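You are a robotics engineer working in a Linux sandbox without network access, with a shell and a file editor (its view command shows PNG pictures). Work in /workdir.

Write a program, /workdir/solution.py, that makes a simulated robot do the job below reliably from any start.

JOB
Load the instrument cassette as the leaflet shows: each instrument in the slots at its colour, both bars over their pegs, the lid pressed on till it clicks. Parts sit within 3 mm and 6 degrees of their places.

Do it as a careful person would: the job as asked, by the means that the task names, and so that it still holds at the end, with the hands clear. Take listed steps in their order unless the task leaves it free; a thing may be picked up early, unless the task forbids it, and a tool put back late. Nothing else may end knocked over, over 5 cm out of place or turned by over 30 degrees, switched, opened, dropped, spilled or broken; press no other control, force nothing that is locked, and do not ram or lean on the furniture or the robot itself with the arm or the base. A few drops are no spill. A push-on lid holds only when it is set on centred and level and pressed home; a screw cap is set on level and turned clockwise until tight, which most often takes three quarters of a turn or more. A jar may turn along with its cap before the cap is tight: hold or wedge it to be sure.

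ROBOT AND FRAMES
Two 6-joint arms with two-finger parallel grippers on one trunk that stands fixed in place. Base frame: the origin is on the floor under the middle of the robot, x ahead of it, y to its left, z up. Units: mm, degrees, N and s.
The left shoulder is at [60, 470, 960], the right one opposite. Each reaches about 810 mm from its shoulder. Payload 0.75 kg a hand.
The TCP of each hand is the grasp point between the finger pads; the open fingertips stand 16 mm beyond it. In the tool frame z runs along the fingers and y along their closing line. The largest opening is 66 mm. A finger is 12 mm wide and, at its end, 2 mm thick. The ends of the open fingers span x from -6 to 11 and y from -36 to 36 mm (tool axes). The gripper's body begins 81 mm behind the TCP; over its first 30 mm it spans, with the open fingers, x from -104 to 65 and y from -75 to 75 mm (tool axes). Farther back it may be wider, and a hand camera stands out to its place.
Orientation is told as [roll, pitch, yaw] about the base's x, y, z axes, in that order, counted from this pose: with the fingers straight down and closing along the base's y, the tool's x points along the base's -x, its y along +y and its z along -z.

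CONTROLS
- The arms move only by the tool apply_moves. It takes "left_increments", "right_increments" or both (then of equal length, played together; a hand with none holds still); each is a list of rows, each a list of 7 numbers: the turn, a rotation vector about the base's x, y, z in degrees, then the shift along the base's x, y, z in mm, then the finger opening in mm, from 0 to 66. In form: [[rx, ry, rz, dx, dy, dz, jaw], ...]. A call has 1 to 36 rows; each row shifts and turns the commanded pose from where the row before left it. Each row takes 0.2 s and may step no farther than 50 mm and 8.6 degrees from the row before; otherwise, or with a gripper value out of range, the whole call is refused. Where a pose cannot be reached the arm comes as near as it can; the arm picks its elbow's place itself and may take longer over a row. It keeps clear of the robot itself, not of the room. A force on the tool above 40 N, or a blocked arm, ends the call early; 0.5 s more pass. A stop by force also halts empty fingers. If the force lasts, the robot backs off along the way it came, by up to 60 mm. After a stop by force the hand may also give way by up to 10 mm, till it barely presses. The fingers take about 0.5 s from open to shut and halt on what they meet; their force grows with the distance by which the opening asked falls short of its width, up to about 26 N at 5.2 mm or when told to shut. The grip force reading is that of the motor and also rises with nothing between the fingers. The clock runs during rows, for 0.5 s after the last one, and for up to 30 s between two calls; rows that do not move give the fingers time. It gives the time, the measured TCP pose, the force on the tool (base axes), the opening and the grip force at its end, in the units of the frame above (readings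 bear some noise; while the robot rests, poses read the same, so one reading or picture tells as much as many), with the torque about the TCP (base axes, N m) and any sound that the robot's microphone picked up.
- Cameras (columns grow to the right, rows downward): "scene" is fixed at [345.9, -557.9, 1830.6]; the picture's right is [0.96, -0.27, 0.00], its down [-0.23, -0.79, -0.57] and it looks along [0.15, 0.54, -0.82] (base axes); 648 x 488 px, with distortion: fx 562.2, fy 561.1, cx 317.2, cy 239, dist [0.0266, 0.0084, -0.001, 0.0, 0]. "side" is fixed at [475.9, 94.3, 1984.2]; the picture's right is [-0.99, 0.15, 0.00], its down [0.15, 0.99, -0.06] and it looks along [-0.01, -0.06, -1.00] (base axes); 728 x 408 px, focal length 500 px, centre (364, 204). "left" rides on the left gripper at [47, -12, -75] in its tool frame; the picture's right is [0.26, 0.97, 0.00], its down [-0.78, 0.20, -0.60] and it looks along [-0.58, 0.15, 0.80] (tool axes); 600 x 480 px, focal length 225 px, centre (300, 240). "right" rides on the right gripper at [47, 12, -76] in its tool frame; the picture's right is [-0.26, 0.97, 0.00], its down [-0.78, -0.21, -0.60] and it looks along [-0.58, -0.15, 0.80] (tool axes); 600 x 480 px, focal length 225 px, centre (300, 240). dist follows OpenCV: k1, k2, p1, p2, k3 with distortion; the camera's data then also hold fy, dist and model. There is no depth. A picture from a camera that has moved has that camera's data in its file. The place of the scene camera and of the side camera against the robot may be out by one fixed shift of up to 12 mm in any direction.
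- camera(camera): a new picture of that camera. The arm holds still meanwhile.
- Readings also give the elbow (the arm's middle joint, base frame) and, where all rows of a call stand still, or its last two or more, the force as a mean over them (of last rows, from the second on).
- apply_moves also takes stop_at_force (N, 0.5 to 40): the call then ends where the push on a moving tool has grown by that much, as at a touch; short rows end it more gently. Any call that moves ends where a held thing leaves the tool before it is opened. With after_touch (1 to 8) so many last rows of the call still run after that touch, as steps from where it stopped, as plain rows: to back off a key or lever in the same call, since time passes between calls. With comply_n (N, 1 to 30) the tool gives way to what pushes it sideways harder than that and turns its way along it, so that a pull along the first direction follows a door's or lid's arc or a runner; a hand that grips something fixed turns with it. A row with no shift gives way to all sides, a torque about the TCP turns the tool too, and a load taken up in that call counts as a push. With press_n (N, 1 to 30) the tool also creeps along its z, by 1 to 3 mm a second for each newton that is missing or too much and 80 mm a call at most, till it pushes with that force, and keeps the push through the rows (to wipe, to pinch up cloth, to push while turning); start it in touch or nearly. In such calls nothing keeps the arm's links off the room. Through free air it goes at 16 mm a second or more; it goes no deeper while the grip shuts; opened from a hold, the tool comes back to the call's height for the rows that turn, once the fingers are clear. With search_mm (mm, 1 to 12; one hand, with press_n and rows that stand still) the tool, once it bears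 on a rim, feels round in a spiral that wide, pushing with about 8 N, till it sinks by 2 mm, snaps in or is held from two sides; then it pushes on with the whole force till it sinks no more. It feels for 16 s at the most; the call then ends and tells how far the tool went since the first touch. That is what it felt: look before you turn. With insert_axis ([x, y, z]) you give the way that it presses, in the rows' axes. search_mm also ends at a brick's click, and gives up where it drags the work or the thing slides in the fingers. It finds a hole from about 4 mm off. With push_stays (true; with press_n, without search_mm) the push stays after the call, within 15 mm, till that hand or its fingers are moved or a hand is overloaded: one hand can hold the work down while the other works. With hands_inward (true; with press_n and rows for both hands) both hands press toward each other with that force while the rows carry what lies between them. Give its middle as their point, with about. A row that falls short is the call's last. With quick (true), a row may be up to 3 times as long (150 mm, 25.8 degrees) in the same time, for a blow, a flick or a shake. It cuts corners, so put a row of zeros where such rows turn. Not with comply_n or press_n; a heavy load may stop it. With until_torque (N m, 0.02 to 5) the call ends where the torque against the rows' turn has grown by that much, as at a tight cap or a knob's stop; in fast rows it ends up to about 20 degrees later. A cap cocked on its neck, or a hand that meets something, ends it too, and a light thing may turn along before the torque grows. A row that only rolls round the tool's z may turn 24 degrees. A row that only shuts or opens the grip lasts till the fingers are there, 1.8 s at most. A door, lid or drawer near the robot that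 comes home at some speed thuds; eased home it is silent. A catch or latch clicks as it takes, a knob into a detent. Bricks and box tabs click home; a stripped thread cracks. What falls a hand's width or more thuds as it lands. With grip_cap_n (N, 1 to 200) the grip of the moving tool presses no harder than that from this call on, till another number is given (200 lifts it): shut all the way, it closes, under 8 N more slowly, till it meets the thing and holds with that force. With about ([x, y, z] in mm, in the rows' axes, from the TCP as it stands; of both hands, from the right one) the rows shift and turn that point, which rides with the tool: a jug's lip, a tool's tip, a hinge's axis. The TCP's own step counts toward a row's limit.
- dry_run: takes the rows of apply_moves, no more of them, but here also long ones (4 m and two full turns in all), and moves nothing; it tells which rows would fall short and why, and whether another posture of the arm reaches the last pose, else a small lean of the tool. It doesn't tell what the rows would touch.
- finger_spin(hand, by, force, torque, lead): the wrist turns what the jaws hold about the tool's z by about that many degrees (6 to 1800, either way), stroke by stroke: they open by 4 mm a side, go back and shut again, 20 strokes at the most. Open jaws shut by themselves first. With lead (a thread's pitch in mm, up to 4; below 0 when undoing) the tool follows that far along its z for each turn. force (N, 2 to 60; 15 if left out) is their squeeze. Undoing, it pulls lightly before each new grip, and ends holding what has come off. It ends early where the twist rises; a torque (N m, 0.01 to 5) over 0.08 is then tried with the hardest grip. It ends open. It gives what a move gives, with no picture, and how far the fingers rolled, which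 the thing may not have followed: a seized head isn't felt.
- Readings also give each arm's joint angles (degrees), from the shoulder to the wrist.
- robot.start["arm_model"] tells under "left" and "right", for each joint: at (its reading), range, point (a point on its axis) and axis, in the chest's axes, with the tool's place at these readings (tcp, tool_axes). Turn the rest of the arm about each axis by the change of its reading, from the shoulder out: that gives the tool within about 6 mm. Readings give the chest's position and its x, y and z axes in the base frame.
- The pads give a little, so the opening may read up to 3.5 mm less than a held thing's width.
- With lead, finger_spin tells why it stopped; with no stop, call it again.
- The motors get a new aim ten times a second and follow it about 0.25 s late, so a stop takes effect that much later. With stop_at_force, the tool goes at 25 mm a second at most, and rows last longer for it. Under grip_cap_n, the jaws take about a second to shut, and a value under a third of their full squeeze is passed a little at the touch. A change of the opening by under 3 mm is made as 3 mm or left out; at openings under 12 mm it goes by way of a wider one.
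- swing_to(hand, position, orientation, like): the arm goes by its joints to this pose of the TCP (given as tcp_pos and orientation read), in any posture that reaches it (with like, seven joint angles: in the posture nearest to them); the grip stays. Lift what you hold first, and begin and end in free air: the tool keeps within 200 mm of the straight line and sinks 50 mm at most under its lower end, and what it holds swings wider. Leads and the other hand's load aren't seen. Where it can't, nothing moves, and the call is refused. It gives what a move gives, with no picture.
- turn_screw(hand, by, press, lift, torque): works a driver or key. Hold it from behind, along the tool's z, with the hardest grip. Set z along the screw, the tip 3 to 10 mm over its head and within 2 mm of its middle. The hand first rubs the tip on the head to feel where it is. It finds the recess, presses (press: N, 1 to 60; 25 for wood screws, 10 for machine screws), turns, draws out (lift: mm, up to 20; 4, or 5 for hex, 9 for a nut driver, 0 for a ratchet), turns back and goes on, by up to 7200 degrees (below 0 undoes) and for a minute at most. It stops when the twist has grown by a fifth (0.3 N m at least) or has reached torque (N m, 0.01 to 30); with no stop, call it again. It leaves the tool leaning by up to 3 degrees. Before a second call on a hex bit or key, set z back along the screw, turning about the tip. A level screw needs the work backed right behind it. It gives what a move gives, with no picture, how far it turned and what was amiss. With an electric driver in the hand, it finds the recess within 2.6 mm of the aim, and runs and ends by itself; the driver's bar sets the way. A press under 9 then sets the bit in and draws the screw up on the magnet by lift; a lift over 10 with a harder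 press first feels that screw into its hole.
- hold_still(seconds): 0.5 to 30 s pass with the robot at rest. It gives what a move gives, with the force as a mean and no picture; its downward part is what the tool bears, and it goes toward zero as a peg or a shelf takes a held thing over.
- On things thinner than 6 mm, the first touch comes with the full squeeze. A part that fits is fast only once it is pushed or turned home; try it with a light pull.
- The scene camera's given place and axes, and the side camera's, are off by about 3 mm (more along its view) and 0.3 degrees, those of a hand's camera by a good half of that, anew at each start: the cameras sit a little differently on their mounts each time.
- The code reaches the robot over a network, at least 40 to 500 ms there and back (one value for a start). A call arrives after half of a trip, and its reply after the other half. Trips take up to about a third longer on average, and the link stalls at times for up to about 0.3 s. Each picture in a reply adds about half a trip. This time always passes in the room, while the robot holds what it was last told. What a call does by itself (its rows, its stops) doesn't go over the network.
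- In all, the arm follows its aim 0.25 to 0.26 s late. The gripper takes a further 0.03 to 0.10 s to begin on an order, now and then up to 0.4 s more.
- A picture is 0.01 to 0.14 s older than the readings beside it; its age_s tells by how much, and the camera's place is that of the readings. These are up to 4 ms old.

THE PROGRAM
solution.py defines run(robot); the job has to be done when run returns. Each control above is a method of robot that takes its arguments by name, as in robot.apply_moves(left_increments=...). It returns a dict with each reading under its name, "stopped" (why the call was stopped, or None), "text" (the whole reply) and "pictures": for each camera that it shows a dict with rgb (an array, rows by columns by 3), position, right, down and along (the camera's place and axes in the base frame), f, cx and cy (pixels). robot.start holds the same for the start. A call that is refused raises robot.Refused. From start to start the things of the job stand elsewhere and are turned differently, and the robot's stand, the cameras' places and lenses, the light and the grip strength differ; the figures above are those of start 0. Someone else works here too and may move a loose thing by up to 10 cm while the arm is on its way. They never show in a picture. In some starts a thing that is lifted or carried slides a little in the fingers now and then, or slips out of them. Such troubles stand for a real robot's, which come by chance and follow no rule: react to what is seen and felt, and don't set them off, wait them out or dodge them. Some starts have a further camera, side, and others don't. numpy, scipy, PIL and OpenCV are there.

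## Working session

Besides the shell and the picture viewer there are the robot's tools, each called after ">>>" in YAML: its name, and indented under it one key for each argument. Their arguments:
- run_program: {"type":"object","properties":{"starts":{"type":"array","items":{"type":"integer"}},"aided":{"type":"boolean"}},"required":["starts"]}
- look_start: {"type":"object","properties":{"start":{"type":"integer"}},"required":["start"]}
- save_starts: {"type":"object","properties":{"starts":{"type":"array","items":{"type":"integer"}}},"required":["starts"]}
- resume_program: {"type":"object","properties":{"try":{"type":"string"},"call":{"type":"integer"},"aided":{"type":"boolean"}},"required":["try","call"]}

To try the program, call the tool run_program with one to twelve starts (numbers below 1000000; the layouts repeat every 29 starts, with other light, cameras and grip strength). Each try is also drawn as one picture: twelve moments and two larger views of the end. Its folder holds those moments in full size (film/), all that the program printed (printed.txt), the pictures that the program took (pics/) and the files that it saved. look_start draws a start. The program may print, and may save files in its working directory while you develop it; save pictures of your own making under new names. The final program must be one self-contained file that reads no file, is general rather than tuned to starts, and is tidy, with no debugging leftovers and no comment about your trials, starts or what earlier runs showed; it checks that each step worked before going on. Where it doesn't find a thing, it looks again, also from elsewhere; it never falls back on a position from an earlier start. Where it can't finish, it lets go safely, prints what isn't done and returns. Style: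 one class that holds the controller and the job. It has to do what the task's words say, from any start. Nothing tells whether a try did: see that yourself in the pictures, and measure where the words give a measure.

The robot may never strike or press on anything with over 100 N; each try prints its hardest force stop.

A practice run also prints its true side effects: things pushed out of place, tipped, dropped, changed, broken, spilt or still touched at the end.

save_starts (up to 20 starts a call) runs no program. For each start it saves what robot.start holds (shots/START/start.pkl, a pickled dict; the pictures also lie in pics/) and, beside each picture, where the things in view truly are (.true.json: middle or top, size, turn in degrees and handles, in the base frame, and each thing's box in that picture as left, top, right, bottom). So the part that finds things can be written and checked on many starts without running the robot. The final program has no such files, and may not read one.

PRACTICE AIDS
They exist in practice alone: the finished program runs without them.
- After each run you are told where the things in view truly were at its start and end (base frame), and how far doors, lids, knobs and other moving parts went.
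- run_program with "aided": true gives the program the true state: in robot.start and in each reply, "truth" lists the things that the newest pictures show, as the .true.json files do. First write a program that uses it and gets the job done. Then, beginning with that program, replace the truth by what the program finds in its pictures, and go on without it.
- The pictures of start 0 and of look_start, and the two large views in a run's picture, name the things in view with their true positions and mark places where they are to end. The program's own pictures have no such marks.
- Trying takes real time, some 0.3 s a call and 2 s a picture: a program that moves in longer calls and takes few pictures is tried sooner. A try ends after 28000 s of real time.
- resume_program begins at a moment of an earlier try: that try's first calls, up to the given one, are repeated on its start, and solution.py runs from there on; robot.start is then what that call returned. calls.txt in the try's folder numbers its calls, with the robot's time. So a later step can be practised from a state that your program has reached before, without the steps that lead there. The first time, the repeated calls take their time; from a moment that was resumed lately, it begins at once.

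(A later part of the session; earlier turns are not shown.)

View /workdir/runs/055_start604/film.png

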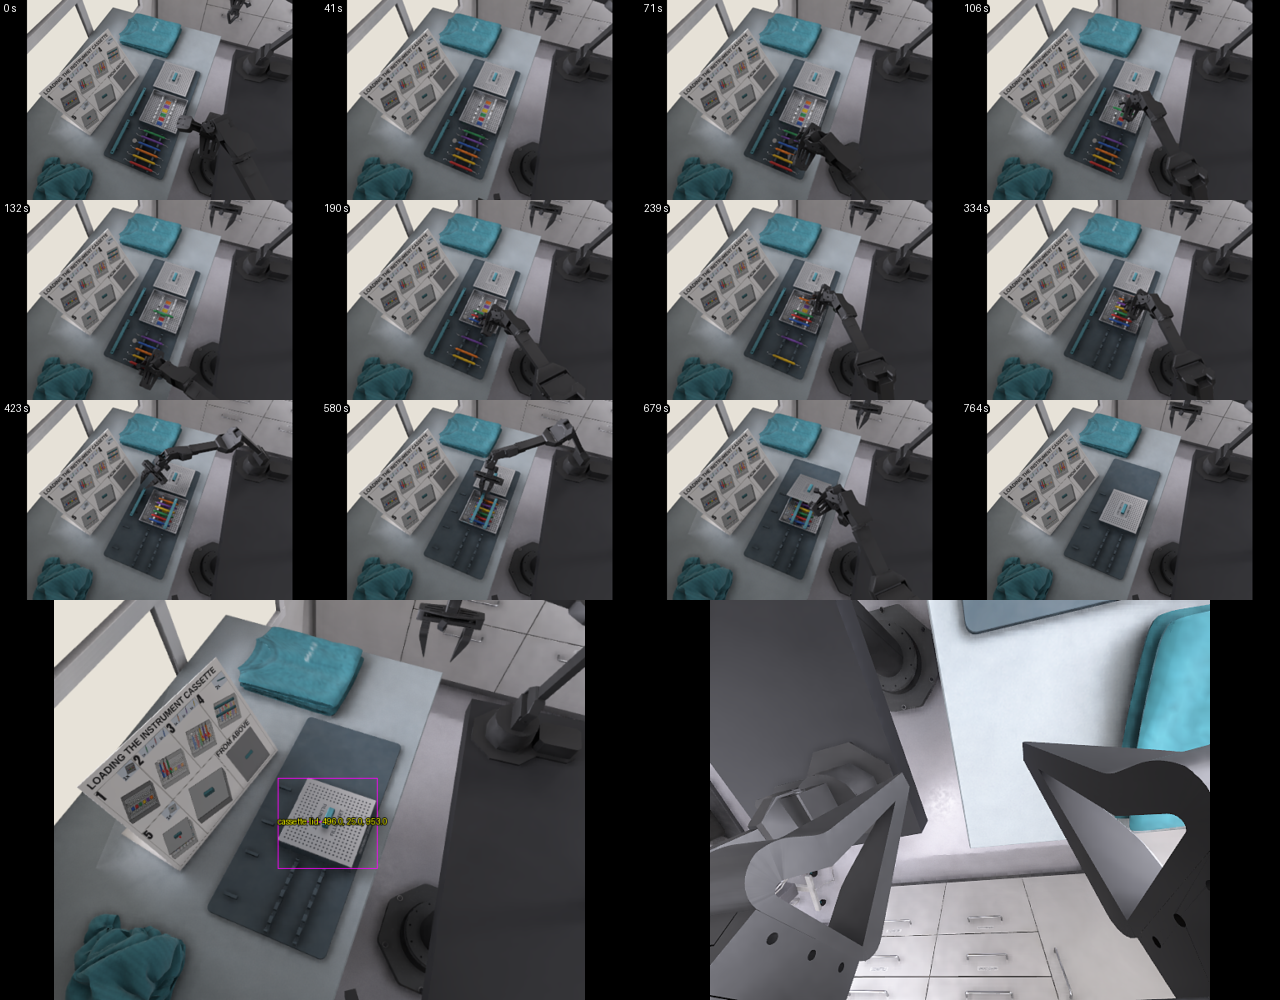

